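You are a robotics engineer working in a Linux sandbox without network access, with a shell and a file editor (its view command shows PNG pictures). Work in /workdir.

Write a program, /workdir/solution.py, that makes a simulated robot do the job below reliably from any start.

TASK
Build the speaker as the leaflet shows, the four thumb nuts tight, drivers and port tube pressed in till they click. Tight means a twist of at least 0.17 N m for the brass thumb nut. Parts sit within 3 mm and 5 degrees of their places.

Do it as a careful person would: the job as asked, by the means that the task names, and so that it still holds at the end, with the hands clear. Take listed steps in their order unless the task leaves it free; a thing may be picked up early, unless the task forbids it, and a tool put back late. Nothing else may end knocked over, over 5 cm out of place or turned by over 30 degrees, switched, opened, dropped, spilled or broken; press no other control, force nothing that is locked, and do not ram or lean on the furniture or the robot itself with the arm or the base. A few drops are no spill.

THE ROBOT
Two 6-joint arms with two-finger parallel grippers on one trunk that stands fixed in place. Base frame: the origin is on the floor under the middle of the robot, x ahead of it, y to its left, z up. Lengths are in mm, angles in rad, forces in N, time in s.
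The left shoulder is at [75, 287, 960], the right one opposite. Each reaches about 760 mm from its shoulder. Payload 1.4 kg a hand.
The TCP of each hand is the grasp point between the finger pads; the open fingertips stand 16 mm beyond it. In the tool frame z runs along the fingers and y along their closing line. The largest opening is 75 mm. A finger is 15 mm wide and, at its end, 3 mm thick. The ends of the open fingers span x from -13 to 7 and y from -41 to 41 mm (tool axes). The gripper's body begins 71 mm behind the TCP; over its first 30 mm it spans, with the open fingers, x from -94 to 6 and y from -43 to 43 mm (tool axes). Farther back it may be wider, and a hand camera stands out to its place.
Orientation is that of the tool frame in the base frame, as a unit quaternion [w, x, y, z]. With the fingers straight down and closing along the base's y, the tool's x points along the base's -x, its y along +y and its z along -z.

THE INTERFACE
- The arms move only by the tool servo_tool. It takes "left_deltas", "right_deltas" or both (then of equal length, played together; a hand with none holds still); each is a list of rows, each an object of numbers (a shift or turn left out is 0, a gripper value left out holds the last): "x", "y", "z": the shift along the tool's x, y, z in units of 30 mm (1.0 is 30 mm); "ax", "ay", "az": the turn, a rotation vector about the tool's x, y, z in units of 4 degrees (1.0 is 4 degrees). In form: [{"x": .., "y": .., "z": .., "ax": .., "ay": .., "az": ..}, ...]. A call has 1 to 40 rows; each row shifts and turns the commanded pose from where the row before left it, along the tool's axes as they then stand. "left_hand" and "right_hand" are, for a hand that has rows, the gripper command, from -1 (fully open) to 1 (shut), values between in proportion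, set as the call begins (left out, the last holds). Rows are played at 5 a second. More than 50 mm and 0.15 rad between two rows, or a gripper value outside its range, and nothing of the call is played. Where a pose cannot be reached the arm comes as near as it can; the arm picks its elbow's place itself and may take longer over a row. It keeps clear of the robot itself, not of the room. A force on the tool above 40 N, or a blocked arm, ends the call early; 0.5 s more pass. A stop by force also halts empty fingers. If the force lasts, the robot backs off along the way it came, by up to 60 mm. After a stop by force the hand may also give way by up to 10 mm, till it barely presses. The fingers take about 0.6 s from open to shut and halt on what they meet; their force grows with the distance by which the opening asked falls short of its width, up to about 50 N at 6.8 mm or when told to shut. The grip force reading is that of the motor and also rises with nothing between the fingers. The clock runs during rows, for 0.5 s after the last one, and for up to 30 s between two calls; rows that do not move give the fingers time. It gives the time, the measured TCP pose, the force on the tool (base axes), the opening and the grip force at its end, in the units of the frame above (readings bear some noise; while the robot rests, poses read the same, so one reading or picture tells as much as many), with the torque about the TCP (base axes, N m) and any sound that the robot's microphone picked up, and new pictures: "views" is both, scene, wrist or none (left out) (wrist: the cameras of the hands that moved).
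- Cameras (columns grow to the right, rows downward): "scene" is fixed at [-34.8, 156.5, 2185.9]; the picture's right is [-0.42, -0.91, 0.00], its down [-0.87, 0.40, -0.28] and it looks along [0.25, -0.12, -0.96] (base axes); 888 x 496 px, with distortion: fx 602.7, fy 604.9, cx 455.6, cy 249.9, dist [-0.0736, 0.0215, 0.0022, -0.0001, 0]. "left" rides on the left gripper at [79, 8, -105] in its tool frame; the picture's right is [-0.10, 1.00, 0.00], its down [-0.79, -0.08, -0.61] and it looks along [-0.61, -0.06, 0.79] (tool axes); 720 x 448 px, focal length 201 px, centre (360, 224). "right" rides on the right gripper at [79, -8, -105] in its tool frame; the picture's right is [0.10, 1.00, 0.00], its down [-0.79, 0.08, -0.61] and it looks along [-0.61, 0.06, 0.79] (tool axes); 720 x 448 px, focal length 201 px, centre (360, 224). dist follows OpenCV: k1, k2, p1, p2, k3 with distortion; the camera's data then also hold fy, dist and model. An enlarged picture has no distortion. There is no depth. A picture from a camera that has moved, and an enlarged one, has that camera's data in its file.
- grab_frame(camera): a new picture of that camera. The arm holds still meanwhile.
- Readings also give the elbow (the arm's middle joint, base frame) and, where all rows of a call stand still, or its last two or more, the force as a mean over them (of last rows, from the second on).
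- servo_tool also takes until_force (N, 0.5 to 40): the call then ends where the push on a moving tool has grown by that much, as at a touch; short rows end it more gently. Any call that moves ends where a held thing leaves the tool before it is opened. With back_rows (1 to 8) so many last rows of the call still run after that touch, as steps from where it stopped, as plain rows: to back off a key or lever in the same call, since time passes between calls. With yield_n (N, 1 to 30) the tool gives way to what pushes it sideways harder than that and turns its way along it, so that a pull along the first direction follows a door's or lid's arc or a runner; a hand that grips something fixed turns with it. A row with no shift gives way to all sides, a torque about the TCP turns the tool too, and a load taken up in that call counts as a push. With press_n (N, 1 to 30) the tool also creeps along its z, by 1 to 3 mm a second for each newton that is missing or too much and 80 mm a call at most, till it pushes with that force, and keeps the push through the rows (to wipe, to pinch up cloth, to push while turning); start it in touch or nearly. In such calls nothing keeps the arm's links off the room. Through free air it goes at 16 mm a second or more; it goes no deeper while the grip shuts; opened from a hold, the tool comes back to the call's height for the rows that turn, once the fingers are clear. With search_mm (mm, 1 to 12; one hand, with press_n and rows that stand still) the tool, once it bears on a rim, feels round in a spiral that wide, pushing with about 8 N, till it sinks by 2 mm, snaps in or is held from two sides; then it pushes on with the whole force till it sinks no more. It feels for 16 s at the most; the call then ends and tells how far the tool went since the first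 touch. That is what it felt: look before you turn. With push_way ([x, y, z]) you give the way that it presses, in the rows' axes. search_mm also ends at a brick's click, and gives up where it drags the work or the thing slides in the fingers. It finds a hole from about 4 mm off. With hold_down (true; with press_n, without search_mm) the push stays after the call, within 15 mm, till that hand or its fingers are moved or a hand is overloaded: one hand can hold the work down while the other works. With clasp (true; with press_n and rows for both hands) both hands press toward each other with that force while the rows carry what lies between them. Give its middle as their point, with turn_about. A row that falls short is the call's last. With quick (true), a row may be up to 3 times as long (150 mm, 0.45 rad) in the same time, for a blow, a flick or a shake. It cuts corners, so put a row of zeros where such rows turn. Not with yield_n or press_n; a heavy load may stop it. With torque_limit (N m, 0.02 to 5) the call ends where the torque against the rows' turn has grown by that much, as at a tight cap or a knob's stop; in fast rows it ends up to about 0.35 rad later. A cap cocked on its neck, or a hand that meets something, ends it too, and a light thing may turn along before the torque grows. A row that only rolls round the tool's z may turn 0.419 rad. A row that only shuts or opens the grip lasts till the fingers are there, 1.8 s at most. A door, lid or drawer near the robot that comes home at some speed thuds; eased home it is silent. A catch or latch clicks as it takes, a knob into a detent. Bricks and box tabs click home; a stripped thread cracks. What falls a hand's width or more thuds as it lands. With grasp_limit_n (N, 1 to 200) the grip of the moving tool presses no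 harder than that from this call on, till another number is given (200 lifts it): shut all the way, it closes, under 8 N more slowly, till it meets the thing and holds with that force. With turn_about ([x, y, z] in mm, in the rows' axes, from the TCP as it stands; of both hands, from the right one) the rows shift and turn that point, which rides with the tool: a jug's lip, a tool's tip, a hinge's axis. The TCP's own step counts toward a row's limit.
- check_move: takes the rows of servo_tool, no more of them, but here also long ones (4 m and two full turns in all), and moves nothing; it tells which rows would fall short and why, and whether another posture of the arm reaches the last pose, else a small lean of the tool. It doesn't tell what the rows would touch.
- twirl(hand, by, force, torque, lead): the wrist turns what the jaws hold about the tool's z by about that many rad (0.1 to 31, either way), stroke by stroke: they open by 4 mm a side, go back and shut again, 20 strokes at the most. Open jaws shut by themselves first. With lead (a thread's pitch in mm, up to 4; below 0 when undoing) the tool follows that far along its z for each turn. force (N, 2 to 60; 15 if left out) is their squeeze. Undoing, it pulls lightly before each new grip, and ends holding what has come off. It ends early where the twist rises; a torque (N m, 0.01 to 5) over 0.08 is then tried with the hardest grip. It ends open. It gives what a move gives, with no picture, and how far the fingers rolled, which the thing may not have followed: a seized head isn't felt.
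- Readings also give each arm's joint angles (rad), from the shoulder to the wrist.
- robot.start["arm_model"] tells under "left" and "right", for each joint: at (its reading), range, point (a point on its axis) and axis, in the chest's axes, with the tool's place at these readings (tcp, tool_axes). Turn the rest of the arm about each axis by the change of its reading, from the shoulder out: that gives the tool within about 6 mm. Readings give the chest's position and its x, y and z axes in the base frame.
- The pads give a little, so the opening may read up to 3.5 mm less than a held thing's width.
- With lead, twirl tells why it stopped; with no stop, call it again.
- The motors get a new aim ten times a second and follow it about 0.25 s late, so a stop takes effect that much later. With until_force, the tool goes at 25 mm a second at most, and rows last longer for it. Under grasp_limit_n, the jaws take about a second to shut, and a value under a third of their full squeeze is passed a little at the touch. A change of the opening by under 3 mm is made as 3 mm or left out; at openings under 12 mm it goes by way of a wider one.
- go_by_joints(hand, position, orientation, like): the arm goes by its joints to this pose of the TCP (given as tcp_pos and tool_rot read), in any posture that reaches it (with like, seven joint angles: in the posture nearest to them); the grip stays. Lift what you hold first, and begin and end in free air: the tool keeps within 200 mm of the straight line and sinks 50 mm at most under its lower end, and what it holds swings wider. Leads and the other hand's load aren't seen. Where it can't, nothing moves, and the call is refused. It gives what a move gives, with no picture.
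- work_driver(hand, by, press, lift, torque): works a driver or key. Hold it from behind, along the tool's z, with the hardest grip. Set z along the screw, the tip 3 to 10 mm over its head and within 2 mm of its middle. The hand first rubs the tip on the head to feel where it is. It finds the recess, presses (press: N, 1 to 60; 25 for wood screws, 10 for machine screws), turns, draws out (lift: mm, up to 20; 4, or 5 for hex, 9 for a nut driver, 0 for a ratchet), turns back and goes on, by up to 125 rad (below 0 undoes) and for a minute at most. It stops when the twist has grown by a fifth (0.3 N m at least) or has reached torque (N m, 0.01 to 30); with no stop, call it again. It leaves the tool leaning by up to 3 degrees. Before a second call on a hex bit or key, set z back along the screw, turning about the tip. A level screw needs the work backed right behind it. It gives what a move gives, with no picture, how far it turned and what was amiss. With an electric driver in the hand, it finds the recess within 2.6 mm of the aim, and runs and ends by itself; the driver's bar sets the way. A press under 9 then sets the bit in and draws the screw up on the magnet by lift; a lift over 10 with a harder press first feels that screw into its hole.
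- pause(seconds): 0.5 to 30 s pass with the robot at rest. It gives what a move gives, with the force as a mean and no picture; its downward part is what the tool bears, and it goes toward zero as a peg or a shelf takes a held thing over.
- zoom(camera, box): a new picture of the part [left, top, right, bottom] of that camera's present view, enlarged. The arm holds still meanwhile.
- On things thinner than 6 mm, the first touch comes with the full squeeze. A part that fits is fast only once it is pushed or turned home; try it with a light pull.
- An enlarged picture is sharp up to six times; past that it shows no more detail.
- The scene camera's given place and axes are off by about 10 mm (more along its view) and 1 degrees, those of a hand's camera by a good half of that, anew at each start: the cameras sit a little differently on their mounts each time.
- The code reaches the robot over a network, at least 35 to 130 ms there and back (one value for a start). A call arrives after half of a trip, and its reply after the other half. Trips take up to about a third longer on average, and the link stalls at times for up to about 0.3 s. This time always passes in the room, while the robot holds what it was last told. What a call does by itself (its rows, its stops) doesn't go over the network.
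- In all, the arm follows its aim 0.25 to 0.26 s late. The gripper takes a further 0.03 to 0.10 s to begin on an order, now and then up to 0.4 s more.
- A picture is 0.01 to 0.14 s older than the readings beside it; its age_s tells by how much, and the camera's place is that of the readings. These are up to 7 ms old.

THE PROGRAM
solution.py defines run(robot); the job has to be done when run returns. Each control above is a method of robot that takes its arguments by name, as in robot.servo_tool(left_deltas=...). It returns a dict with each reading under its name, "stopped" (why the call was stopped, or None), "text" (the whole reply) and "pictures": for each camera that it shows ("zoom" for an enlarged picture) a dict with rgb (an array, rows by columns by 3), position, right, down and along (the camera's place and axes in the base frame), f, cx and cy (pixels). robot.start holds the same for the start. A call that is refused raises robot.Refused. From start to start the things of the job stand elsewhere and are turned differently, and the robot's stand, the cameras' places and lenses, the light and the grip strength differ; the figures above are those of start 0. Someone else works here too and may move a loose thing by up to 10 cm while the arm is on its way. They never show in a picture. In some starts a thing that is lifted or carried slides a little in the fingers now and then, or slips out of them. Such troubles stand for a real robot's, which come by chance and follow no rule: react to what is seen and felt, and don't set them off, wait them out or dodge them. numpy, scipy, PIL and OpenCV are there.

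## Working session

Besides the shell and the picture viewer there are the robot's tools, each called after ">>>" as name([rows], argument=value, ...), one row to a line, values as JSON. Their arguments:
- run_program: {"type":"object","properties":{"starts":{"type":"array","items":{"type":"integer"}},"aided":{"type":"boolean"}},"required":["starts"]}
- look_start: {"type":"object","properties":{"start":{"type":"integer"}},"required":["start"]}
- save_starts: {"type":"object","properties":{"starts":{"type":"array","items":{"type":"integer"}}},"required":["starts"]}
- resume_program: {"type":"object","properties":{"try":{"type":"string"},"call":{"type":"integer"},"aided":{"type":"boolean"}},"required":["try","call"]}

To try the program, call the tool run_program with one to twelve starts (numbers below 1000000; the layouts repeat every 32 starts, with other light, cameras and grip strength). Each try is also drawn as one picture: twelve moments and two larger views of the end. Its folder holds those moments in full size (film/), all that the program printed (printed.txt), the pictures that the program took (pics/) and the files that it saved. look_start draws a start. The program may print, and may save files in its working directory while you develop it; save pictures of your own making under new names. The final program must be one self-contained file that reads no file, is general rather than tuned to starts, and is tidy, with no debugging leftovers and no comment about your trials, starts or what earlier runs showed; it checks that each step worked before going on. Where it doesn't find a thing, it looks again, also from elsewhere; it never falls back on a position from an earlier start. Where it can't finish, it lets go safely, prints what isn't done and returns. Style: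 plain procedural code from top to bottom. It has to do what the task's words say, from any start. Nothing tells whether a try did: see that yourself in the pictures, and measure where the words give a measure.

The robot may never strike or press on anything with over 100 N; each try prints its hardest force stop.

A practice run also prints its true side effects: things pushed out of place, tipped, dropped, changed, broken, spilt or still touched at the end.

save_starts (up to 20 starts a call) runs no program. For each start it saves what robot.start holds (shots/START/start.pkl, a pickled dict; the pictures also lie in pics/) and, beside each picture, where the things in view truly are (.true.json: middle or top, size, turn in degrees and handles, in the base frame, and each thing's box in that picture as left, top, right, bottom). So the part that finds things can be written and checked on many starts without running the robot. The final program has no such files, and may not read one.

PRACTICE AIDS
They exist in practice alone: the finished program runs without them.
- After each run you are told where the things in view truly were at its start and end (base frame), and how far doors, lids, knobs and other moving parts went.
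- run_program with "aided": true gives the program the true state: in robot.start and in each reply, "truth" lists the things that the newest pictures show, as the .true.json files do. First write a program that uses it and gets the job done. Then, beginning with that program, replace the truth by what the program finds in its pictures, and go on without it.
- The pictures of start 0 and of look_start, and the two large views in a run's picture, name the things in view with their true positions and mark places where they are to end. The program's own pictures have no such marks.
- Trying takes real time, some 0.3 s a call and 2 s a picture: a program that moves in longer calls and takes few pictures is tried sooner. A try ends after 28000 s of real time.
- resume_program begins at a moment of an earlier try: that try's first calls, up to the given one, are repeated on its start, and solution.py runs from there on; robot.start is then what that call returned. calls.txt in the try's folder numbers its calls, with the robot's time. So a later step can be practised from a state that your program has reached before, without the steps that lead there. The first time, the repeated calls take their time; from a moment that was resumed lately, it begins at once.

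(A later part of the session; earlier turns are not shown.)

```bash
cd /workdir && cat src/h_planning.py src/e_moving.py
```

```text
# ---------------------------------------------------------------- planning

HOVER = 50.0
GAPE = 14.0
DETOUR = 0.45
NUT_OPENING = 38.0


def clearance_maps(*left_out):
    return [(worth, height_map(standing(*left_out), margin)) for worth, margin in ((0.4, 1), (0.75, 4), (1.0, 8))]


def tilt_of(tools):
    return np.degrees(np.arccos(np.clip(-tools[..., 2, 2], -1, 1)))


def comfort(hand, tools, opening, maps, least=0.5):
    """From 1 down to 0: how well the hand can come straight down to these poses."""
    merit = np.zeros(len(tools))
    which = np.flatnonzero((tools[:, 2, 2] < -0.62) & (np.abs(tools[:, 2, 1]) < 0.36) & (apply(tools, -WRIST_TO_TCP)[:, 1] < cell.wall - 125))
    joints = np.minimum(leeway(hand, tools[which]), leeway(hand, shift(z=HOVER) @ tools[which]))
    which, joints = which[joints > 0], joints[joints > 0]
    clear = which
    merit[which] = 0.0 if maps else 1.0
    for worth, heights in maps:
        clear = clear[arm_room(hand, heights, tools[clear], hand_points(opening)) > least]
        merit[clear] = worth
    merit[which] *= (1 - np.exp(-joints / 7)) * (1 - np.maximum(tilt_of(tools[which]) - 8, 0) / 100 - np.abs(tools[which, 2, 1]))
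    return merit


def best_of(tools, opening, worth, *left_out):
    """The hand, and the number of the pose, that is best to go to from where the hands stand. The hand is None if neither can."""
    maps = clearance_maps(*left_out)
    ease = np.array([worth * comfort(hand, tools, opening, maps) * (1.2 if hand == cell.active else 1) / (1 + gap(tools, tool(hand))[1] / 300)
                     for hand in HANDS])
    side, choice = np.unravel_index(ease.argmax(), ease.shape)
    return HANDS[side] if ease.max() > 0 else None, choice


def holds(kind):
    """Every way to hold a kind of thing: the hand, the span and the tool's pose in the thing's frame."""
    return [(hand, span, grasp) for hand in HANDS for span, grasps in kind.grips for grasp in grasps]


def comforts(kind, poses, gape, maps=(), least=0.5):
    """The comfort of each hold (last axis) on a thing at these poses (first axis) in each of its symmetries."""
    poses = product(poses, kind.symmetry)
    merit = [comfort(hand, product(poses, grasps), span + gape, maps, least).reshape(-1, len(kind.symmetry), len(grasps))
             for hand in HANDS for span, grasps in kind.grips]
    return np.concatenate(merit, -1)


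def hold_tools(kind, poses):
    """The tool's poses that go with the comforts."""
    return product(poses, kind.symmetry, [grasp for _, _, grasp in holds(kind)]).reshape(len(poses), len(kind.symmetry), -1, 4, 4)


def luck(tools):
    """1, halved for each time that the tool has failed near these poses."""
    return 0.5 ** sum(np.less(np.transpose(gap(tools, bad)), (20, 25)).all(-1) for bad in cell.bad_grasps)


def takes(thing, gape, maps, least):
    """The merit of each hold on a thing where it lies: its comfort, the camera's view of the thing, and how it has worked so far."""
    merit = comforts(thing.kind, thing.pose[None], gape, maps, least)[0]
    tools = hold_tools(thing.kind, thing.pose[None])[0][merit > 0]
    eyes = apply(shift(z=HOVER) @ tools, cell.mounts['left'][:3, 3] * (1, 0, 1))
    sight = np.linspace(tools[:, :3, 3] + 10 * UP, eyes, 30).reshape(-1, 3)
    seen = (headroom(maps[0][1], shift(*sight.T), np.zeros((1, 3))) > 0).reshape(30, -1).all(0)
    merit[merit > 0] *= np.where(seen, 1, 0.4) * luck(tools)
    return merit


def free_poses(thing, step, margin, stages=None):
    """Poses in which a thing can be set down between the boards or on the right one."""
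    left, right = (board.pose[:3, 3] for board in cell.boards)
    spots = [shift(x, y, support((x, y, 0))) for x in np.arange(cell.table_front + 45, right[0] + 120, step)
             for y in np.arange(right[1] - 100, left[1] - 160, step)]
    poses = product(spots, thing.kind.stages if stages is None else stages)
    corners = apply(poses, np.vstack(thing.kind.solids)[::3])
    on_table = corners[..., 0].min(1) > cell.table_front + 12
    poses = poses[on_table]
    return poses[headroom(height_map(standing(thing), margin), poses, thing.kind.points) > -2]


def plan_move(thing, goals, gape, worth=1.0):
    """The first move on a thing's best way to one of the goals, with stops on the table to change the hold."""
    kind, maps = thing.kind, clearance_maps(thing)
    for take_gape, least in ((GAPE, 0.5), (8, 0.5), (5, -6)):
        take = takes(thing, take_gape, maps, least)
        if take.max() > 0.15:
            break
    put = comforts(kind, goals, gape, maps) * np.reshape(worth, (-1, 1, 1))
    if kind is not CABINET:
        put *= np.clip(((40 if kind.symmetry is ROUND else 48) - tilt_of(hold_tools(kind, goals))) / 20, 0.12, 1)
    places, last = goals, len(goals)
    if (take.max(0) * put.max((0, 1))).max() < DETOUR * 0.7:
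        stops = free_poses(thing, 45, 12)
        stops = np.random.default_rng(0).permutation(stops)[:300]
        there = comforts(kind, stops, GAPE, maps)
        onward = put.max((0, 1))
        for _ in range(4):
            via = there * DETOUR * (there * onward).max((1, 2), keepdims=True, initial=0)
            onward = np.maximum(onward, via.max((0, 1), initial=0))
        places, put = np.vstack([goals, stops]), np.vstack([put, via])
    merit = take.max(0) * put
    place, turn, hold = np.unravel_index(merit.argmax(), merit.shape)
    hand, span, grasp = holds(kind)[hold]
    return SimpleNamespace(hand=hand, span=span, grasp=grasp, relabel=kind.symmetry[take[:, hold].argmax()], merit=merit.max(), ease=take.max(),
                           opening=min(span + take_gape, 75), least=least, goal=places[place] @ kind.symmetry[turn], final=place < last)


def plan_rough(thing):
    """A move for a part that none of its grips fits: across its middle anyhow, and onto open ground as it lies. None if there is none."""
    at, points = middle(thing), apply(thing.pose, thing.kind.points)
    tools = product(shift(*at), turns(24), spin('y', 180 - np.arange(-15, 50, 10)), shift(z=[-12, -20]))
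    spans = 2 * np.abs(apply(inv(tools), points)[..., 1]).max(1)
    stops = free_poses(thing, 45, 25, product(turns(12), shift(-at[0], -at[1], -points[:, 2].min()), thing.pose))
    for spare, opening in np.mgrid[10:0:-7, 25:76:5].reshape(2, -1).T.tolist():
        hand, choice = best_of(tools, opening, luck(tools) * (spans < opening - spare), thing)
        if hand and len(stops):
            grasp = inv(thing.pose) @ tools[choice]
            return SimpleNamespace(hand=hand, span=spans[choice], grasp=grasp, relabel=np.eye(4), opening=opening, least=0, final=False,
                                   goal=stops[comfort(hand, stops @ grasp, opening, clearance_maps(thing)).argmax()], merit=1.0)
    return None


def plan_cabinet():
    """The cabinet's next move to where all of the job is in good reach, or None if it may stay."""
    cabinet = cell.cabinet
    places = np.vstack([cabinet.pose[None], free_poses(cabinet, 15, 7)])
    studs = apply(places, np.c_[STUDS, np.zeros(4)])
    far = np.min([np.linalg.norm((studs - foot[:3, 3])[..., :2], axis=-1) for foot in FEET.values()], 0).max(1)
    worth = np.clip((560 - far) / 120, 0.02, 1) * np.clip((studs[..., 0].min(1) - 225) / 50, 0.02, 1)
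    for thing in cell.things:
        if thing.kind in (BAFFLE, BRACE):
            take = comforts(thing.kind, thing.pose[None], GAPE).max(1)
            worth *= (take * comforts(thing.kind, places @ STEPS[thing.kind].places[0], GAPE).max(1)).max(1) / max(take.max(), 0.01)
    if worth[0] > 0.6 * worth.max():
        return None
    best = np.argsort(-worth)[:200]
    return plan_move(cabinet, places[best], GAPE, (worth[best] / worth.max()) ** 2)


def plan_stop(hand):
    """The best pose in which to set the held thing down as it is held now."""
    thing = cell.held
    stops = product(np.vstack([cell.taken_from[None], free_poses(thing, 45, 12)]), thing.kind.symmetry)
    merit = comfort(hand, stops @ inv(cell.in_hand), width(hand) + 10, clearance_maps())
    merit *= np.exp(-np.linalg.norm(stops[:, :2, 3] - cell.taken_from[:2, 3], axis=1) / 300)
    return stops[merit.argmax()] if merit.max() > 0 else cell.taken_from


def plan_arc(nut):
    """The hand that can turn a nut farthest in one stroke, and its holds on the nut along that stroke."""
    heights = height_map(standing(nut), 3)
    arcs = []
    for lean in (0, 10, 20, 30):
        grasps = product(shift(z=-5), spin('z', np.arange(0, -720, -7.5)), spin('y', 180 - lean), shift(z=-12))
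        tools = nut.pose @ grasps
        for hand in HANDS:
            clear = arm_room(hand, heights, tools, hand_points(NUT_OPENING)) > 0
            room = np.minimum(leeway(hand, tools), leeway(hand, shift(z=25) @ tools))
            runs, count = ndimage.label(clear & (room > 4))
            arcs += [(np.minimum(room, 15)[runs == run].sum() * (1 - lean / 60), hand, grasps[runs == run])
                     for run in range(1, count + 1) if np.sum(runs == run) > 5]
    if not arcs:
        raise Trouble('a thumb nut is out of reach')
    return max(arcs, key=lambda arc: arc[0])[1:]


# ---------------------------------------------------------------- moving

MAP_CORNER, MAP_SIZE = np.array([60, -760]), np.array([860, 1520])
SWING = np.array([0.45, 0.0, 0.0, 0.0, -0.5, 0.6])
PARKED = {'left': np.array([-45.0, -25, 110, 72, 0, 0]), 'right': np.array([55.0, -25, 110, 72, 0, 0])}


def call(name, **arguments):
    try:
        reply = getattr(cell.robot, name)(**arguments)
    except cell.robot.Refused as refusal:
        raise Trouble(f'{name} was refused: {refusal}') from None
    if reply.get('time_s') is not None:
        cell.readings.update(reply)
    cell.sounds += str(reply.get('heard') or '')
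    return reply


def read_tool(hand):
    axes = Rotation.from_quat(np.roll(cell.readings[hand + '_tool_rot'], -1)).as_matrix()
    return frame(cell.readings[hand + '_tcp_pos'], axes)


def tool(hand):
    return true_tool(hand, cell.flaws[hand], read_tool(hand))


def width(hand):
    return cell.readings[hand + '_width']


def stance(x, y, z, yaw, tilt):
    """The tool pointing down, its fingertips tilted away from its camera's side."""
    return shift(x, y, z) @ spin('z', yaw) @ spin('y', 180 - tilt)


def height_map(things, margin):
    """The height of whatever lies within the margin of each square millimetre."""
    solids = [apply(thing.pose, solid) for thing in things for solid in thing.kind.solids]
    heights = np.full(MAP_SIZE, TABLE, 'float32')
    for solid in sorted(solids, key=lambda corners: corners[:, 2].max()):
        outline = cv2.convexHull(np.round(solid[:, :2] - MAP_CORNER)[:, ::-1].astype('int32'))
        cv2.fillConvexPoly(heights, outline, float(solid[:, 2].max()))
    return cv2.dilate(heights, cv2.getStructuringElement(cv2.MORPH_ELLIPSE, (2 * margin + 1,) * 2))


def headroom(heights, poses, points):
    """How far points that ride on these poses could be lowered before they touch."""
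    room = []
    for some in np.array_split(np.float32(poses), 1 + len(poses) // 300):
        placed = np.float32(points) @ some[:, :3, :3].transpose(0, 2, 1) + some[:, None, :3, 3]
        x, y = (np.clip(placed[..., k] - (MAP_CORNER[k] - 0.5), 0, MAP_SIZE[k] - 1).astype('int32') for k in (0, 1))
        room.append((placed[..., 2] - heights[x, y]).min(1))
    return np.concatenate(room)


def arm_room(hand, heights, tools, points):
    """The headroom of points that ride on the tool, and of the motor that stands out from the wrist's bend."""
    bends = FEET[hand] @ links(solve_joints(inv(FEET[hand]) @ tools))[2]
    return np.minimum(headroom(heights, tools, points), headroom(heights, bends, MOTOR_POINTS))


def standing(*left_out):
    return [thing for thing in cell.things if thing is not cell.held and thing not in left_out]


def aims_for(hand, way, extra=0.0):
    """The commands that bring the tool to these poses, given how far the soft joints lagged last."""
    joints = joints_for(hand, np.asarray(way), JOINT_LOW[2] - 8) + cell.lags[hand] + extra
    return FEET[hand] @ links(np.clip(joints, JOINT_LOW - (0, 0, 16, 0, 0, 0), JOINT_HIGH))[-1]


def servo(hand, aims, pace=30.0, opening=None, rest=1, **options):
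    """Play the way through these commanded poses, at most that many mm a row. Tells whether the torque limit ended it."""
    rows, last = [], cell.aims[hand]
    for aim in aims:
        distance, angle = gap(last, aim)
        count = int(max(distance / pace, angle / min(pace / 2, 24 if 'quick' in options else 8))) + 1
        step = twist_between(last, aim) / count
        for k in range(count):
            back = nudge(last, step * k)[:3, :3].T
            values = np.r_[back @ step[:3] / 30, np.degrees(back @ step[3:]) / 4]
            rows.append(dict(zip(('x', 'y', 'z', 'ax', 'ay', 'az'), values.tolist())))
        last = aim
    rows += [{'x': 0.0}] * rest
    if opening is not None:
        options[hand + '_hand'] = float(np.clip(1 - opening / 37.5, -1, 1))
    for first in range(0, len(rows), 40):
        stopped = call('servo_tool', **{hand + '_deltas': rows[first:first + 40]}, **options)['stopped']
        if stopped:
            cell.aims[hand] = read_tool(hand)
            if 'torque_limit' in options:
                return True
            raise Trouble(stopped)
    cell.aims[hand] = last
    return False


def renew_aim(hand):
    """A stop leaves the commanded pose unknown by some mm; in free air, set it outright."""
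    aim = cell.aims[hand]
    call('go_by_joints', hand=hand, position=aim[:3, 3].tolist(), like=list(cell.readings[hand + '_joint angles']),
         orientation=np.roll(Rotation.from_matrix(aim[:3, :3]).as_quat(), 1).tolist())


def grip(hand, opening, force=200):
    servo(hand, [], opening=opening, rest=2 if force > 50 else 5, grasp_limit_n=force)


def note_lag(hand, trust=1.0):
    aim, read = (solve_joints(inv(FEET[hand]) @ pose) for pose in (cell.aims[hand], read_tool(hand)))
    cell.lags[hand] += trust * (aim - read - cell.lags[hand])


def push(hand, *way, pace=5.0, **options):
    return servo(hand, aims_for(hand, way), pace, **options)


def come_down(hand, goal, drop, pace, way=(), **options):
    """Come to a pose from above and from one side, so that each joint's play is taken up the same way every time."""
    down = shift(z=[drop, drop - 1, 7, 4.5, 2.5, 1, 0]) @ goal
    aims = aims_for(hand, [*way, down[0], *down])
    aims[-8] = aims_for(hand, down[0], SWING)
    servo(hand, aims, pace, **options)


def settle(hand, goal, way=(), pace=15.0, trust=0.6, **options):
    """Come to a pose in free air, and learn the joints' lag there."""
    come_down(hand, goal, 11, pace, way, **options)
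    note_lag(hand, trust)


def park(hand):
    travel(hand, tool_for(hand, PARKED[hand]), 40)


def travel(hand, goal, opening=None):
    """Go to a pose by way of the joints, over everything that stands in between."""
    if leeway(hand, goal) < -12:
        raise Trouble('a place is out of reach')
    if cell.active != hand:
        park(cell.active)
    cell.active = hand
    start, end = joints_for(hand, tool(hand)), joints_for(hand, goal)
    way = tool_for(hand, np.linspace(start, end, int(np.abs((end - start) / (1, 1, 1, 1.5, 1.5, 1.7)).max() / 4.2) + 2))
    points = hand_points(max(width(hand), opening or 0))
    if cell.held:
        points = np.vstack([points, apply(cell.in_hand, cell.held.kind.points)])
    needed = way[:, 2, 3] + np.maximum(18 - arm_room(hand, height_map(standing(), 14), way, points), 0)
    apart = np.abs(np.subtract.outer(*[np.arange(len(way))] * 2))
    way[:, 2, 3] = (needed - 25 * np.maximum(apart - 1, 0)).max(1)
    way = way if way[-1, 2, 3] > goal[2, 3] + 11 else way[:-1]
    settle(hand, goal, way, 32.0 if cell.held else 45.0, 1.0, opening=opening)
```

```bash
cd /workdir && cat dev/rp.py dev/harness.py dev/nt.sh dev/res.sh dev/sv.py dev/ed.py; cat dev/t3.py
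```

```text
import pickle,glob,cv2,numpy as np
import lib
from lib import *
np.set_printoptions(precision=2, suppress=True, linewidth=220)
KINDS={k.name:k for k in list(vars(lib).values()) if isinstance(k,Record) and hasattr(k,'solids')}
_L={}
def log(run):
    if run not in _L:
        d=f'/workdir/runs/{run}'; L=pickle.load(open(d+'/log.pkl','rb'))
        files=sorted((f for f in glob.glob(d+'/pics/*.png') if not f.split('/')[-1].startswith('000')),key=lambda f:int(f.split('/')[-1].split('_')[0]))
        E=[(i,e) for i,e in enumerate(L) if e['name']!='start' and e['pics']]
        files=(files[:-1] if run.startswith('038') else files)[-len(E):] if E else []
        for (i,e),f in zip(E,files): e['file']=f; e['i']=i
        _L[run]=L,[e for i,e in E]
    return _L[run]
def picture(e):
    p=dict(list(e['pics'].values())[0]); p['rgb']=cv2.imread(e['file'])[:,:,::-1].copy(); return p
def thaw(d):
    cell.lost={}; cell.bad_grasps=[]; d=pickle.loads(d); vars(cell).update(d); cell.lost=dict(cell.lost); cell.things=[Record(**{'inspected':False,**t,'kind':KINDS[t['kind']]}) for t in d['things']]
    cell.boards=[t for t in cell.things if t.kind is BOARD]; cell.cabinet=([t for t in cell.things if t.kind is CABINET]+[None])[0]
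    if 'wall' not in d and cell.boards: cell.wall=cell.boards[1].pose[1,3]+968
    cell.lost={k:v if v.ndim==2 else shift(*v) for k,v in cell.lost.items()}
    cell.held=cell.things[d['heldi']] if d['heldi'] is not None else None
def restore(run,i): thaw(open(f'/workdir/runs/{run}/cp_%03d.pkl'%i,'rb').read())
def make_view(h,p,w):
    real=lib.call; lib.call=lambda *a,**k:{'pictures':{'zoom':p}}
    v=take_view(h,(0,0,1,1)); lib.call=real
    if h!='scene': v.hand,v.opening,v.told=h,w,v.pose; locate_view(v)
    return v
def replay(run,i,world=True):
    """the view of call i, with the world as it was then"""
    e=log(run)[0][i]; h=e['kw']['camera']
    if world: thaw(e['world'])
    if h=='scene': return make_view(h,picture(e),0)
    v=make_view(h,picture(e),e['state'][h+'_width']); v.tool=v.pose@inv(true_mount(h,cell.flaws[h]))
    if world and cell.held: cell.held.pose=v.tool@cell.in_hand
    return v
def draw(view,things,im=None,col=(0,255,0),rad=14,hide=False):
    if im is None:
        im=np.ascontiguousarray((np.exp(view.log)-12).clip(0,255).astype('uint8')[:,:,::-1])
        cv2.drawContours(im,cv2.findContours(view.free,cv2.RETR_LIST,cv2.CHAIN_APPROX_NONE)[0],-1,(160,60,0),1)
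    for t in things:
        if t.kind.edges is None: continue
        for name,ed in visible_edges(view,t.kind,t.pose,screens(t) if hide else []):
            for q in to_pixels(view,apply(t.pose,ed[:,:3])): cv2.circle(im,(int((q[0]-.5)*16),int((q[1]-.5)*16)),rad,col,-1,cv2.LINE_AA,4)
    return im
def sheet(ims,cols=2,scale=1,name='a.png'):
    ims=[cv2.resize(i,None,fx=scale,fy=scale,interpolation=cv2.INTER_AREA) for i in ims]
    while len(ims)%cols: ims.append(ims[0]*0)
    cv2.imwrite(name,np.vstack([np.hstack(ims[i:i+cols]) for i in range(0,len(ims),cols)]))
def show(p): return '(%.1f %.1f %.1f y%.1f t%.1f)'%(*p[:3,3],heading(p),np.degrees(np.arccos(np.clip(abs(p[2,2]),-1,1))))
def diff(a,b):
    t=twist_between(a,b); return '[%.1f %.1f %.1f|%.1f %.1f %.1f]'%(*t[:3],*np.degrees(t[3:]))
def views(run,*calls,cols=2,scale=1):
    ims=[]
    for i in calls:
        v=replay(run,i); im=draw(v,[t for t in cell.things if t.kind is not BOARD],hide=True); cv2.putText(im,str(i),(5,20),0,0.6,(255,255,0),2); ims.append(im)
    sheet(ims,cols,scale)
def calls(run,a,b):
    L=log(run)[0]
    for i in range(a,b+1):
        e=L[i]; s=e['state']
        if e['name']!='servo_tool': print(i,e['name']); continue
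        h='left' if 'left_deltas' in e['kw'] else 'right'; cell.readings=s; cell.flaws=e['flaws']
        print(i,'%.1f'%s['time_s'],h[0],len(e['kw'][h+'_deltas']),show(tool(h)),'w',s[h+'_width'],'F',*np.round(s[h+'_force']),'T',*s[h+'_wrist_torque'],'STOP' if e['r']['stopped'] else '')


# ======== dev harness (not in the final program)
import pickle, sys, time, traceback, io
np.set_printoptions(precision=2, suppress=True, linewidth=200)
LIMIT=3000; LOG=[]; NOTE=open('note.txt','w'); T0=time.time()
def note(*a): _print('%.0f #%d'%(cell.readings['time_s'],len(LOG)-1),*a,file=NOTE,flush=True)
_print=print
def print(*a):
    note('PRINT',*a)
    if str(a[0]).startswith(('The','Not','Giv')): _print(str(a[0])[:70])
_call=call
def call(name, **kw):
    if time.time()-T0>LIMIT: raise RuntimeError('dev limit')
    r=_call(name,**kw)
    LOG.append(dict(name=name,kw=kw,r={k:v for k,v in r.items() if k!='pictures'},state={k:v for k,v in cell.readings.items() if k not in('pictures','truth','arm_model')},
        pics={c:{k:v for k,v in p.items() if k!='rgb'} for c,p in (r.get('pictures') or {}).items()},flaws={h:f.copy() for h,f in cell.flaws.items()},
        world=freeze() if name=='zoom' else None))
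    if r.get('stopped'): note('STOP',name,r['stopped'])
    if 'leant' in str(r.get('text')): note('PRINT','LEANT')
    if r.get('heard'): note('HEARD',r['heard'])
    return r
def dev_start(robot):
    r=robot.start
    LOG.append(dict(name='start',kw=None,r={k:v for k,v in r.items() if k!='pictures'},state={k:v for k,v in r.items() if k!='pictures'},pics={c:{k:v for k,v in p.items() if k!='rgb'} for c,p in (r.get('pictures') or {}).items()}))
def dev_save(): pickle.dump(LOG,open('log.pkl','wb'))
def show(p): return '(%.1f %.1f %.1f y%.1f t%.1f)'%(*p[:3,3],heading(p),np.degrees(np.arccos(np.clip(abs(p[2,2]),-1,1))))
def diff(a,b):
    t=twist_between(a,b); return '[%.1f %.1f %.1f|%.1f %.1f %.1f]'%(*t[:3],*np.degrees(t[3:]))
def dev_draw(view,things,tag):
    im=np.ascontiguousarray((np.exp(view.log)-12).clip(0,255).astype('uint8')[:,:,::-1])
    cv2.drawContours(im,cv2.findContours(view.free,cv2.RETR_LIST,cv2.CHAIN_APPROX_NONE)[0],-1,(160,60,0),1)
    for t,pose in things:
        for name,ed in visible_edges(view,t.kind,pose,screens(t)):
            for q in to_pixels(view,apply(pose,ed[:,:3])): cv2.circle(im,(int((q[0]-.5)*16),int((q[1]-.5)*16)),16,(0,255,0),-1,cv2.LINE_AA,4)
    cv2.putText(im,'%d %s'%(len(LOG)-1,tag),(5,20),0,0.6,(255,255,0),2); cv2.imwrite('ov_%03d.jpg'%(len(LOG)-1),im)
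_refit,_snap=refit,snap
def snap(*a,**k):
    cell.view=_snap(*a,**k); return cell.view
def refit(views,thing,*a,**k):
    f=_refit(views,thing,*a,**k)
    if len(views)==1 and views[0] is getattr(cell,'view',None) and (views[0].f>250 or f.count<0.6*f.shown or gap(f.pose,thing.pose)[0]>3):
        note('  refit',thing.kind.name,'%.2f n%d'%(f.share,f.count),diff(thing.pose,f.pose)); dev_draw(views[0],[(thing,f.pose)],'%.2f'%f.share)
    return f
_off=off_place
def off_place(h,place):
    r=_off(h,place)
    if getattr(cell,'noted',None)==len(LOG): return r
    cell.noted=len(LOG); note('  off',diff(place,inv(cell.cabinet.pose)@tool(h)@cell.in_hand),'F',np.round(cell.readings[h+'_force']),'w',width(h)); return r
def status(h,goal=None,tag=''):
    r=cell.readings; note(tag,'F',np.round(r[h+'_force'],1),'T',np.round(r[h+'_wrist_torque'],2),'w',r[h+'_width'],'g',r[h+'_grasp_force'],diff(goal,tool(h)) if goal is not None else '')
KINDS={k.name:k for k in list(globals().values()) if isinstance(k,Record) and hasattr(k,'solids')}
def freeze():
    d={k:v for k,v in vars(cell).items() if k not in ('robot','things','boards','cabinet','held','view','lenses','readings','last_seen','overview')}
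    d['lenses']={h:{k:v for k,v in l.items() if k!='rgb'} for h,l in cell.lenses.items()}
    d['readings']={k:v for k,v in cell.readings.items() if k not in('pictures','truth','arm_model','text')}
    d['things']=[{**vars(t),'kind':t.kind.name} for t in cell.things]; d['heldi']=cell.things.index(cell.held) if cell.held else None
    return pickle.dumps(d)
def checkpoint(tag):
    open('cp_%03d.pkl'%(len(LOG)-1),'wb').write(freeze()); note('CHECKPOINT',tag,'real %d cpu %d'%(time.time()-T0,time.process_time()))
def restore(robot,d):
    cell.bad_grasps=[]; vars(cell).update(d); cell.scene_size=(888,496); cell.lost=cell.lost if isinstance(cell.lost,dict) else dict(cell.lost); cell.robot=robot; cell.things=[Record(**{'inspected':False,**t,'kind':KINDS[t['kind']]}) for t in d['things']]
    cell.boards=[t for t in cell.things if t.kind is BOARD]; cell.cabinet=[t for t in cell.things if t.kind is CABINET][0]
    cell.wall=cell.boards[1].pose[1,3]+968; cell.lost={k:v if v.ndim==2 else shift(*v) for k,v in cell.lost.items()}
    cell.held=cell.things[d['heldi']] if d['heldi'] is not None else None
def _trace(name,before=None,after=None):
    fn=globals()[name]
    def g(*a,**k):
        if before: before(*a,**k)
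        r=fn(*a,**k)
        if after: after(r,*a,**k)
        return r
    globals()[name]=g
def _things(*a):
    for t in cell.things[1:]: note('   ',t.kind.name,show(shift(*middle(t)-t.pose[:3,3])@t.pose),'' if t.place is None else 'placed')
_trace('survey',after=_things)
_trace('look_again',lambda *a:note('LOOK AGAIN'))
def _truth(kind):
    return ['%d %d %d y%d t%d'%(*t['centre'],t['yaw'],t['tilt']) for t in LOG[-1]['r'].get('truth') or [] if t['name'].endswith(kind.name)]
_trace('changed_places',after=lambda r,k:note('CHANGED',k.name,[show(shift(*apply(p,k.middle))) for p in r[:4]],'TRUE',_truth(k),'cab',_truth(CABINET),show(shift(*middle(cell.cabinet)))))
_trace('look_round',lambda h,a=0:note('LOOK ROUND',h,a))
_trace('feel_stud',after=lambda r,h,s,p:note('FELT',diff(p,r)))
_trace('servo',after=lambda r,h,a,*b,**k:sys._getframe(2).f_code.co_name=='bear_down' and note('  press 0','F%.0f'%cell.readings[h+'_force'][2],'Tx %.2f'%(cell.readings[h+'_wrist_torque']@tool(h)[:3,0])))
_trace('get_clear',lambda:status(cell.active,tag='GET CLEAR'))
_trace('bring_cabinet',lambda:checkpoint('cabinet'))
_trace('fill',lambda s,p:checkpoint('fill '+s.kind.name))
_trace('tighten',lambda n:checkpoint('tighten'),lambda r,n:note('tight',r))
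_trace('press_home',lambda n:checkpoint('press '+n.kind.name),lambda r,n:note('pressed',r))
_trace('take',lambda t,p,*a:note('TAKE',t.kind.name,show(t.pose),p.hand,'span',p.span,show(t.pose@p.relabel@p.grasp),'merit %.2f'%p.merit,'final' if p.final else 'stop',show(p.goal)),
       lambda r,t,p,*a:status(p.hand,tag='  taken') if r else note('REPLAN'))
_trace('push',lambda *a,**k:k.get('pace')==2.5 and note('PECK'))
_trace('inspect',lambda t:note('INSPECT',t.kind.name,show(shift(*middle(t)))),lambda r,t:note('  inspected',r,show(shift(*middle(t)-t.pose[:3,3])@t.pose),'up %.2f'%t.pose[2,2],'TRUE',_truth(t.kind)))
_trace('forget',lambda t:note('FORGET',t.kind.name,show(t.pose)))
_trace('set_down',lambda h,p:note('SET DOWN',show(p)))
_trace('let_go',lambda h,*a:status(h,tag='  let go'))
_survey=survey
def dev_resume(robot):
    import base64; restore(robot,pickle.loads(base64.b64decode(RESUME))); LOG.extend([LOG[0]]*RESUME_AT)
def judge(robot):
    truth=call('zoom',camera='scene',box=[0,0,888,496]).get('truth')
    if not truth: return
    cab=[t for t in truth if t['name']=='speaker cabinet'][0]
    origin=shift(*cab['centre'])@spin('z',cab['yaw'])@shift(*-CABINET.middle); out=[]
    for kind,step in STEPS.items():
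        found=[t for t in truth if t['name'].endswith(kind.name)]
        for place in step.places:
            at=apply(place,kind.middle)-(0,0,5.5*(kind is NUT))
            offs=[(apply(inv(origin),np.array(t['centre']))-at,t) for t in found]
            d,t=min(offs,key=lambda o:np.linalg.norm(o[0])) if offs else (np.ones(3)*99,None)
            turn=(t['yaw']-cab['yaw']-heading(place)+90)%180-90 if t and kind.symmetry is not ROUND else 0
            tilt=min(t['tilt'],180-t['tilt']) if t else 0
            if np.linalg.norm(d)>2.2 or abs(d[2]-0.4)>0.9 or abs(turn)>2.5 or tilt>1: out.append('%s %s y%d t%d'%(kind.name,np.round(d,1),turn,tilt))
    note('JUDGE',out); _print('JUDGE',out)
_run=run
def run(robot):
    dev_start(robot)
    if 'RESUME' in globals(): globals().update(start_up=dev_resume,survey=lambda:None)
    try: _run(robot); judge(robot)
    except Exception: _print(traceback.format_exc()[-300:]); note(traceback.format_exc())
    finally: dev_save(); _print('t %d real %d from %s'%(cell.readings['time_s'],time.time()-T0,time.strftime('%H:%M',time.gmtime(T0))))
#!/bin/bash
# nt.sh RUN FROM TO : notes in a range of calls, without routine speaker fits
awk -v a=$2 -v b=$3 '{n=substr($2,2)+0; if(n>=a && n<=b) print}' /workdir/runs/$1/note.txt | grep -v -E "refit (cabinet|baffle) 0.[6789].*\[-?[01]\.. -?[01]\.. -?[01]\..\|" | cut -d' ' -f2- | sed 's/  */ /g' | cut -c1-${4:-170}
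#!/bin/bash
# res.sh RUN CALL x.py : dev build that restores the checkpoint of that run
cd /workdir; d=runs/$1; printf "RESUME='%s'\nRESUME_AT=%d\n" "$(base64 -w0 $d/cp_$(printf %03d $2).pkl)" $2 > /tmp/resume.py
dev/build.sh /tmp/resume.py "${@:3}"; echo $d
from rp import *
import json,sys,time,resource
def survey_views(run):
    d=f'/workdir/runs/{run}/pics'
    def pic(f):
        p=json.load(open(f[:-3]+'json')); p['rgb']=cv2.imread(f)[:,:,::-1].copy(); return p
    files=sorted(glob.glob(d+'/*_zoom.png'),key=lambda f:int(f.split('/')[-1].split('_')[0]))[:14]
    r0=log('031_start34')[0][0]
    cell.readings=r0['state']; cell.mounts={h:inv(read_tool(h))@camera_of(r0['pics'][h]) for h in HANDS}
    try:
        L,E=log(run); ws=[e['state'][e['kw']['camera']+'_width'] for e in E[:14]]; cell.readings=L[0]['state']; cell.mounts={h:inv(read_tool(h))@camera_of(L[0]['pics'][h]) for h in HANDS}
    except FileNotFoundError: ws=([74.9]+[0]*6)*2
    cell.flaws={h:FLAWS_USUAL.copy() for h in HANDS}; cell.things=[]; cell.lost={}; lib.overview=lambda:None; cell.fingertips={}; cell.held=None; new_thing(CHEST,np.eye(4)); V=[]
    for k,(f,w) in enumerate(zip(files,ws)):
        h=HANDS[k//7]; v=make_view(h,pic(f),w)
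        if k%7==0:
            cell.fingertips[h],_=find_fingertips(v); cell.flaws[h][15:18]=FINGERTIPS-apply(cell.mounts[h],cell.fingertips[h])
        else: V.append(v)
    return V
if __name__=='__main__':
    for run in sys.argv[1:]:
        t=time.time(); V=survey_views(run); find_everything(V)
        truth=log(run)[0][0]['r'].get('truth') or []; out=''
        if truth:
            mine=[t for t in cell.things if t.kind in STEPS or t.kind is CABINET]
            pairs=[(t,min((x for x in truth if x['name'].endswith(t.kind.name)),key=lambda x:np.linalg.norm(np.array(x['centre'])-middle(t)),default=None)) for t in mine]
            pairs=[p for p in pairs if p[1]]
            A=np.array([np.r_[middle(t)[:2],1] for t,_ in pairs]); B=np.array([x['centre'] for _,x in pairs])-np.array([middle(t) for t,_ in pairs])
            E=B-A@np.linalg.lstsq(A,B,rcond=None)[0]
            for (t,x),e in zip(pairs,E):
                tilt=180-tilt_of(t.pose); turn=(heading(t.pose)-x['yaw']+180)%360-180
                if np.linalg.norm(e)>6 or abs(tilt-x['tilt'])>12 or t.kind.symmetry is UNIQUE and abs(turn)>10: out+=' %s %s t%d/%d turn %d;'%(t.kind.name,np.round(e),tilt,x['tilt'],turn)
        print(run,'missing',[k.name for k in missing()],out,flush=True)
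def sub(f,a,b,new):
    f='/workdir/src/'+f; s=open(f).read(); i=s.index(a); j=s.index(b,i) if b else len(s); open(f,'w').write(s[:i]+new+s[j:])
def rep(f,a,b):
    f='/workdir/src/'+f; s=open(f).read(); assert a in s,(f,a); open(f,'w').write(s.replace(a,b))
from rp import *
D=pickle.load(open('/tmp/gb.pkl','rb')); grid=table_grid(BOARD_TOP)
def old(u,g,y):
    patch=np.float32(u&(g>np.percentile(g[u],95)-0.17)); cover=cv2.blur(patch,(67,20),borderType=cv2.BORDER_CONSTANT)
    return cover-np.pad(cover,((20,0),(0,0)))[:-20]
def new(u,g,y,t=-0.2):
    u=u&(y>t); return old(u,g,y)
def new2(u,g,y,t=-0.2):
    u=u&(y>t); patch=np.float32(u&(g>np.percentile(g[u],95)-0.17)); cover=cv2.blur(patch,(67,20),borderType=cv2.BORDER_CONSTANT)
    return cover-np.pad(cover,((20,0),(0,0)))[:-20]+0.5*np.pad(cover,((0,15),(0,0)))[15:]
from sv import survey_views
view=survey_views('040_start125')[0]; pixels=to_pixels(view,grid)
D.append(('125','left',in_sight(view,pixels)&(grid[...,1]>0),lookup(shade(view,'green'),pixels)[...,0],lookup(shade(view,'yellow'),pixels)[...,0],np.array([405,431])))
ys=[]
for run,h,u,g,y,b in D:
    m=u&(np.abs(grid[...,:2]-b+(70,0))<(50,100)).all(-1)&(g>np.percentile(g[u],95)-0.17); ys.append(np.median(y[m]))
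print('board yellow',np.percentile(ys,[0,5,50,95,100]))
for f in (old,new,new2):
    R=[]
    for run,h,u,g,y,b in D:
        s=f(u,g,y); at=grid[...,:2]+(114,0); near=np.linalg.norm(at-b,axis=-1)<90
        e=at[np.unravel_index((s*near).argmax(),s.shape)]-b; R.append((s[near].max()-s[np.linalg.norm(at-b,axis=-1)>200].max(),*e))
    R=np.array(R); print(f.__name__,'margin',np.sort(R[:,0])[:8],'err',R[:,1:].mean(0),R[:,1:].std(0),np.abs(R[:,1:]).max(0))
```

```bash
cd /workdir && dev/nt.sh 041_start153 0 9999 200 | grep -n -E "CHECKPOINT|PRINT|FORGET|TAKE|LOOK|INSPECT|inspected|CHANGED|REPLAN|SET DOWN|HEARD|nut \(" | sed -n 1,140p
```

```text
1:#0 LOOK ROUND left 0
2:#15 LOOK ROUND right 0
12:#32 thumb nut (706.9 -162.9 746.2 y1.2 t1.6) 
13:#32 thumb nut (404.6 -317.3 756.3 y8.0 t3.6) 
14:#32 thumb nut (416.3 -391.5 756.5 y-1.7 t1.7) 
15:#32 thumb nut (720.0 -276.2 746.1 y8.9 t7.0) 
20:#32 CHECKPOINT cabinet real 121 cpu 17
21:#34 TAKE cabinet (485.8 -14.8 825.0 y-94.8 t0.0) right span 19 (440.9 -5.5 812.9 y-94.8 t14.0) merit 0.81 final (403.2 11.4 825.0 y-90.0 t0.0)
23:#40 PRINT stopped in row 6 (right hand): the held thing left the tool; the commanded pose is now the measured one; trying again
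25:#43 LOOK AGAIN
26:#44 CHECKPOINT cabinet real 141 cpu 19
27:#46 TAKE cabinet (458.2 -24.0 825.0 y-95.8 t0.0) right span 19 (413.5 -13.8 813.0 y-95.8 t7.0) merit 0.93 final (403.2 11.4 825.0 y-90.0 t0.0)
28:#52 PRINT the cabinet has slipped out of the hand; trying again
30:#55 LOOK AGAIN
31:#56 CHECKPOINT cabinet real 160 cpu 21
32:#58 TAKE cabinet (447.6 -26.7 825.0 y-96.1 t0.0) left span 19 (402.1 -23.4 812.9 y83.9 t14.0) merit 0.85 final (403.2 11.4 825.0 y-90.0 t0.0)
34:#65 SET DOWN (403.2 11.4 825.0 y-90.0 t0.0)
36:#72 CHECKPOINT cabinet real 187 cpu 23
37:#74 CHECKPOINT fill crossover real 193 cpu 25
38:#76 TAKE crossover (506.4 224.6 753.1 y122.4 t5.7) left span 24 (504.9 224.8 781.8 y101.7 t9.5) merit 0.29 final (402.3 57.3 757.5 y-90.0 t0.0)
52:#97 CHECKPOINT fill damping pad real 230 cpu 27
53:#99 TAKE damping pad (438.8 249.4 767.8 y1.6 t2.9) left span 54 (437.5 248.8 795.7 y-178.4 t2.9) merit 0.38 final (399.3 105.2 779.1 y-90.2 t0.0)
66:#118 PRINT the damping pad is off its place; trying again
68:#120 LOOK AGAIN
69:#121 CHECKPOINT fill damping pad real 268 cpu 28
70:#123 TAKE damping pad (405.6 105.0 776.3 y-90.2 t0.6) left span 30 (401.6 105.0 802.5 y179.8 t20.4) merit 0.23 final (402.6 106.7 779.1 y-90.1 t0.0)
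82:#142 CHECKPOINT fill damping pad real 295 cpu 29
83:#144 TAKE damping pad (413.4 400.3 769.7 y102.8 t1.9) left span 30 (397.7 396.3 796.2 y-167.4 t8.6) merit 0.87 final (399.7 -38.1 779.1 y-90.2 t0.0)
95:#163 PRINT the damping pad is off its place; trying again
97:#165 LOOK AGAIN
98:#166 CHECKPOINT fill damping pad real 322 cpu 30
99:#168 TAKE damping pad (398.0 -36.9 776.8 y-90.1 t0.4) right span 30 (382.7 -36.9 803.8 y179.9 t6.6) merit 0.98 final (399.8 -38.5 779.1 y-90.1 t0.0)
111:#187 PRINT the damping pad is off its place; trying again
113:#189 LOOK AGAIN
114:#190 CHECKPOINT fill damping pad real 350 cpu 31
115:#192 TAKE damping pad (402.3 -36.3 776.4 y-90.5 t0.3) right span 30 (401.0 -36.4 803.3 y179.5 t6.7) merit 0.97 final (400.4 -37.0 779.1 y-89.8 t0.0)
127:#211 CHECKPOINT fill window brace real 375 cpu 32
128:#213 TAKE window brace (503.2 390.0 781.3 y90.9 t1.4) left span 9 (503.7 391.3 816.3 y-89.2 t8.1) merit 0.91 final (400.1 15.3 789.0 y0.2 t0.0)
144:#237 CHECKPOINT fill baffle real 411 cpu 33
145:#239 TAKE baffle (618.8 305.3 774.0 y-89.6 t0.0) left span 17 (613.2 305.8 778.1 y-179.6 t28.0) merit 0.61 final (401.1 12.4 837.0 y-90.0 t0.0)
157:#261 CHECKPOINT fill thumb nut real 452 cpu 33
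158:#263 TAKE thumb nut (404.7 -317.8 763.8 y8.0 t3.6) right span 23.9 (404.2 -316.7 770.8 y113.0 t3.9) merit 0.94 final (440.9 -110.4 857.5 y30.1 t0.0)
160:#266 FORGET thumb nut (404.7 -317.8 763.8 y8.0 t3.6)
162:#266 REPLAN
163:#266 CHECKPOINT fill thumb nut real 462 cpu 34
164:#268 CHANGED thumb nut ['(414.0 -264.0 755.5 y0.0 t0.0)', '(534.0 -432.0 755.5 y0.0 t0.0)', '(494.0 -448.0 755.5 y0.0 t0.0)', '(386.0 -312.0 755.5 y0.0 t0.0)'] TRUE ['719 -288 747 y18 t0', '709 -174 7
165:#268 INSPECT thumb nut (414.0 -264.0 755.5 y0.0 t0.0)
170:#274 inspected True (413.3 -261.7 754.2 y0.1 t0.2) up 1.00 TRUE ['719 -288 747 y18 t0', '709 -174 747 y24 t0', '418 -269 755 y-2 t0', '414 -398 755 y-64 t0']
171:#276 TAKE thumb nut (413.3 -261.7 761.7 y0.1 t0.2) right span 23.9 (411.8 -262.1 768.6 y-164.9 t7.4) merit 0.94 final (440.9 -110.4 857.5 y30.1 t0.0)
189:#299 CHECKPOINT fill thumb nut real 521 cpu 38
190:#301 INSPECT thumb nut (706.9 -162.9 746.2 y0.0 t0.0)
195:#307 inspected True (703.8 -160.0 744.9 y3.3 t0.7) up 1.00 TRUE ['719 -288 747 y18 t0', '709 -174 747 y24 t0', '444 -118 850 y8 t0', '414 -398 755 y-64 t0']
196:#307 INSPECT thumb nut (416.3 -391.5 756.5 y0.0 t0.0)
201:#313 inspected True (415.5 -390.0 756.6 y-137.4 t0.9) up 1.00 TRUE ['719 -288 747 y18 t0', '709 -174 747 y24 t0', '444 -118 850 y8 t0', '414 -398 755 y-64 t0']
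202:#313 TAKE thumb nut (415.6 -389.9 764.1 y-137.4 t0.9) right span 23.9 (413.1 -393.7 770.3 y-122.4 t21.6) merit 0.35 final (361.5 137.0 857.5 y60.0 t0.0)
220:#338 CHECKPOINT fill thumb nut real 586 cpu 44
221:#340 INSPECT thumb nut (720.0 -276.2 746.1 y0.0 t0.0)
226:#346 inspected False (720.0 -276.2 746.1 y8.9 t7.0) up 0.99 TRUE ['719 -288 747 y18 t0', '709 -174 747 y24 t0', '444 -118 850 y8 t0', '369 132 850 y-62 t0']
227:#346 FORGET thumb nut (720.9 -276.3 753.5 y8.9 t7.0)
228:#346 CHECKPOINT fill thumb nut real 603 cpu 47
229:#348 CHANGED thumb nut [] TRUE ['719 -288 747 y18 t0', '709 -174 747 y24 t0', '444 -118 850 y8 t0', '369 132 850 y-62 t0'] cab ['407 15 794 y-91 t0'] (399.2 22.0 794.5 y0.0 t0.0)
230:#348 INSPECT thumb nut (720.0 -276.2 747.5 y0.0 t0.0)
235:#354 inspected False (720.0 -276.2 747.5 y8.9 t0.0) up 1.00 TRUE ['719 -288 747 y18 t0', '709 -174 747 y24 t0', '444 -118 850 y8 t0', '369 132 850 y-62 t0']
236:#354 LOOK ROUND right 30
237:#366 INSPECT thumb nut (717.9 -275.2 746.4 y0.0 t0.0)
242:#372 inspected False (717.9 -275.2 746.4 y6.9 t3.8) up 1.00 TRUE ['719 -288 747 y18 t0', '709 -174 747 y24 t0', '444 -118 850 y8 t0', '369 132 850 y-62 t0']
243:#372 INSPECT thumb nut (718.3 -275.3 746.2 y0.0 t0.0)
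248:#378 inspected False (718.3 -275.3 746.2 y12.4 t4.3) up 1.00 TRUE ['719 -288 747 y18 t0', '709 -174 747 y24 t0', '444 -118 850 y8 t0', '369 132 850 y-62 t0']
249:#378 INSPECT thumb nut (704.2 -161.8 747.6 y0.0 t0.0)
254:#384 inspected False (704.2 -161.8 747.6 y-93.2 t9.7) up 0.99 TRUE ['719 -288 747 y18 t0', '709 -174 747 y24 t0', '444 -118 850 y8 t0', '369 132 850 y-62 t0']
255:#384 LOOK ROUND left 30
256:#397 INSPECT thumb nut (677.8 -557.8 753.4 y0.0 t0.0)
261:#404 inspected False (677.8 -557.8 753.4 y-37.6 t88.7) up 0.02 TRUE ['719 -288 747 y18 t0', '709 -174 747 y24 t0', '444 -118 850 y8 t0', '369 132 850 y-62 t0']
262:#404 INSPECT thumb nut (661.7 -583.8 747.4 y0.0 t0.0)
267:#410 inspected False (661.7 -583.8 747.4 y-9.9 t62.9) up 0.46 TRUE ['719 -288 747 y18 t0', '709 -174 747 y24 t0', '444 -118 850 y8 t0', '369 132 850 y-62 t0']
268:#410 LOOK ROUND right -25
269:#422 INSPECT thumb nut (441.4 -110.1 850.5 y0.0 t0.0)
275:#430 inspected False (441.4 -110.1 850.5 y-4.2 t2.4) up 1.00 TRUE ['719 -288 747 y18 t0', '709 -174 747 y24 t0', '444 -118 850 y8 t0', '369 132 850 y-62 t0']
276:#430 INSPECT thumb nut (741.6 -574.6 746.8 y0.0 t0.0)
277:#430 inspected False (741.6 -574.6 746.8 y-0.9 t4.1) up 1.00 TRUE ['719 -288 747 y18 t0', '709 -174 747 y24 t0', '444 -118 850 y8 t0', '369 132 850 y-62 t0']
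278:#430 INSPECT thumb nut (741.2 -574.6 747.3 y0.0 t0.0)
279:#430 inspected False (741.2 -574.6 747.3 y-2.4 t4.3) up 1.00 TRUE ['719 -288 747 y18 t0', '709 -174 747 y24 t0', '444 -118 850 y8 t0', '369 132 850 y-62 t0']
280:#430 LOOK ROUND left -25
281:#443 INSPECT thumb nut (535.9 -434.7 759.9 y0.0 t0.0)
286:#450 inspected False (535.9 -434.7 759.9 y147.3 t68.0) up 0.38 TRUE ['719 -288 747 y18 t0', '709 -174 747 y24 t0', '444 -118 850 y8 t0', '369 132 850 y-62 t0']
287:#450 INSPECT thumb nut (658.9 -303.8 765.9 y0.0 t0.0)
292:#456 inspected False (658.9 -303.8 765.9 y-28.2 t88.7) up -0.02 TRUE ['719 -288 747 y18 t0', '709 -174 747 y24 t0', '444 -118 850 y8 t0', '369 132 850 y-62 t0']
293:#456 INSPECT thumb nut (595.1 -451.5 765.2 y0.0 t0.0)
298:#462 inspected False (595.1 -451.5 765.2 y60.2 t68.9) up 0.36 TRUE ['719 -288 747 y18 t0', '709 -174 747 y24 t0', '444 -118 850 y8 t0', '369 132 850 y-62 t0']
299:#464 TAKE thumb nut (703.9 -160.0 752.4 y3.3 t0.7) right span 23.9 (695.9 -162.7 755.9 y-162.0 t44.4) merit 0.06 stop (418.2 -271.9 764.5 y90.0 t20.0)
303:#470 SET DOWN (418.2 -271.9 764.5 y90.0 t20.0)
306:#478 CHECKPOINT fill thumb nut real 987 cpu 162
307:#480 CHANGED thumb nut ['(406.0 -272.0 755.5 y0.0 t0.0)'] TRUE ['719 -288 747 y18 t0', '420 -283 755 y96 t0', '444 -118 850 y8 t0', '369 132 850 y-62 t0'] cab ['407 15 794 y-91 t0'] (399.2 22.0 794.5 
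308:#480 INSPECT thumb nut (406.0 -272.0 755.5 y0.0 t0.0)
313:#486 inspected False (406.0 -272.0 755.5 y0.0 t0.0) up 1.00 TRUE ['719 -288 747 y18 t0', '420 -283 755 y96 t0', '444 -118 850 y8 t0', '369 132 850 y-62 t0']
314:#486 INSPECT thumb nut (720.0 -276.2 747.5 y0.0 t0.0)
319:#492 inspected False (720.0 -276.2 747.5 y8.9 t0.0) up 1.00 TRUE ['719 -288 747 y18 t0', '420 -283 755 y96 t0', '444 -118 850 y8 t0', '369 132 850 y-62 t0']
320:#492 LOOK ROUND right 30
321:#504 INSPECT thumb nut (717.1 -275.5 747.5 y0.0 t0.0)
326:#510 inspected False (717.1 -275.5 747.5 y9.1 t5.6) up 1.00 TRUE ['719 -288 747 y18 t0', '420 -283 755 y96 t0', '444 -118 850 y8 t0', '369 132 850 y-62 t0']
327:#510 INSPECT thumb nut (716.9 -275.5 747.6 y0.0 t0.0)
332:#516 inspected False (716.9 -275.5 747.6 y8.3 t5.6) up 1.00 TRUE ['719 -288 747 y18 t0', '420 -283 755 y96 t0', '444 -118 850 y8 t0', '369 132 850 y-62 t0']
333:#516 INSPECT thumb nut (686.8 -560.7 748.9 y0.0 t0.0)
338:#522 inspected False (686.8 -560.7 748.9 y-39.7 t85.7) up 0.07 TRUE ['719 -288 747 y18 t0', '420 -283 755 y96 t0', '444 -118 850 y8 t0', '369 132 850 y-62 t0']
339:#522 LOOK ROUND left 30
340:#535 INSPECT thumb nut (657.8 -579.2 751.2 y0.0 t0.0)
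345:#542 inspected False (657.8 -579.2 751.2 y-8.6 t65.2) up 0.42 TRUE ['719 -288 747 y18 t0', '420 -283 755 y96 t0', '444 -118 850 y8 t0', '369 132 850 y-62 t0']
346:#542 INSPECT thumb nut (659.2 -303.2 766.8 y0.0 t0.0)
351:#548 inspected False (659.2 -303.2 766.8 y120.3 t69.7) up 0.35 TRUE ['719 -288 747 y18 t0', '420 -283 755 y96 t0', '444 -118 850 y8 t0', '369 132 850 y-62 t0']
352:#548 INSPECT thumb nut (597.2 -448.9 763.0 y0.0 t0.0)
357:#554 inspected False (597.2 -448.9 763.0 y-118.3 t89.6) up -0.01 TRUE ['719 -288 747 y18 t0', '420 -283 755 y96 t0', '444 -118 850 y8 t0', '369 132 850 y-62 t0']
358:#554 LOOK ROUND right -25
359:#566 INSPECT thumb nut (441.3 -110.3 850.4 y0.0 t0.0)
365:#574 inspected False (441.3 -110.3 850.4 y-2.6 t3.4) up 1.00 TRUE ['719 -288 747 y18 t0', '420 -283 755 y96 t0', '444 -118 850 y8 t0', '369 132 850 y-62 t0']
366:#574 INSPECT thumb nut (441.0 -110.7 851.0 y0.0 t0.0)
372:#580 inspected False (441.0 -110.7 851.0 y-2.4 t2.0) up 1.00 TRUE ['719 -288 747 y18 t0', '420 -283 755 y96 t0', '444 -118 850 y8 t0', '369 132 850 y-62 t0']
373:#580 INSPECT thumb nut (741.7 -574.0 747.3 y0.0 t0.0)
374:#580 inspected False (741.7 -574.0 747.3 y0.6 t5.5) up 1.00 TRUE ['719 -288 747 y18 t0', '420 -283 755 y96 t0', '444 -118 850 y8 t0', '369 132 850 y-62 t0']
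375:#580 LOOK ROUND left -25
376:#596 INSPECT thumb nut (418.0 -278.8 756.6 y0.0 t0.0)
381:#603 inspected True (414.7 -275.9 754.4 y-10.6 t1.1) up 1.00 TRUE ['719 -288 747 y18 t0', '420 -283 755 y96 t0', '444 -118 850 y8 t0', '369 132 850 y-62 t0']
382:#603 TAKE thumb nut (414.9 -276.0 761.9 y-10.6 t1.1) right span 23.9 (413.4 -275.8 768.8 y169.4 t6.5) merit 0.98 final (359.1 -110.0 857.5 y29.9 t0.0)
399:#626 CHECKPOINT fill thumb nut real 1444 cpu 286
400:#628 CHANGED thumb nut ['(354.0 -100.0 844.5 y0.0 t0.0)', '(398.0 -264.0 755.5 y0.0 t0.0)', '(410.0 40.0 844.5 y0.0 t0.0)'] TRUE ['719 -288 747 y18 t0', '364 -116 850 y140 t0', '444 -118 850 y8 t0', '
401:#628 INSPECT thumb nut (354.0 -100.0 844.5 y0.0 t0.0)
407:#635 inspected False (354.0 -100.0 844.5 y0.0 t0.0) up 1.00 TRUE ['719 -288 747 y18 t0', '364 -116 850 y140 t0', '444 -118 850 y8 t0', '369 132 850 y-62 t0']
408:#635 INSPECT thumb nut (398.0 -264.0 755.5 y0.0 t0.0)
413:#642 inspected False (398.0 -264.0 755.5 y0.0 t0.0) up 1.00 TRUE ['719 -288 747 y18 t0', '364 -116 850 y140 t0', '444 -118 850 y8 t0', '369 132 850 y-62 t0']
414:#642 INSPECT thumb nut (720.0 -276.2 747.5 y0.0 t0.0)
419:#648 inspected False (720.0 -276.2 747.5 y8.9 t0.0) up 1.00 TRUE ['719 -288 747 y18 t0', '364 -116 850 y140 t0', '444 -118 850 y8 t0', '369 132 850 y-62 t0']
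420:#648 LOOK ROUND right 30
421:#660 INSPECT thumb nut (714.3 -274.8 749.9 y0.0 t0.0)
426:#666 inspected False (714.3 -274.8 749.9 y9.4 t4.8) up 1.00 TRUE ['719 -288 747 y18 t0', '364 -116 850 y140 t0', '444 -118 850 y8 t0', '369 132 850 y-62 t0']
427:#666 INSPECT thumb nut (714.8 -274.9 749.5 y0.0 t0.0)
432:#672 inspected False (714.8 -274.9 749.5 y4.4 t5.5) up 1.00 TRUE ['719 -288 747 y18 t0', '364 -116 850 y140 t0', '444 -118 850 y8 t0', '369 132 850 y-62 t0']
433:#672 INSPECT thumb nut (681.1 -557.8 752.3 y0.0 t0.0)
438:#678 inspected False (681.1 -557.8 752.3 y-53.0 t86.2) up 0.07 TRUE ['719 -288 747 y18 t0', '364 -116 850 y140 t0', '444 -118 850 y8 t0', '369 132 850 y-62 t0']
439:#678 LOOK ROUND left 30
440:#691 INSPECT thumb nut (658.9 -580.4 750.6 y0.0 t0.0)
445:#698 inspected False (658.9 -580.4 750.6 y-1.5 t66.9) up 0.39 TRUE ['719 -288 747 y18 t0', '364 -116 850 y140 t0', '444 -118 850 y8 t0', '369 132 850 y-62 t0']
```

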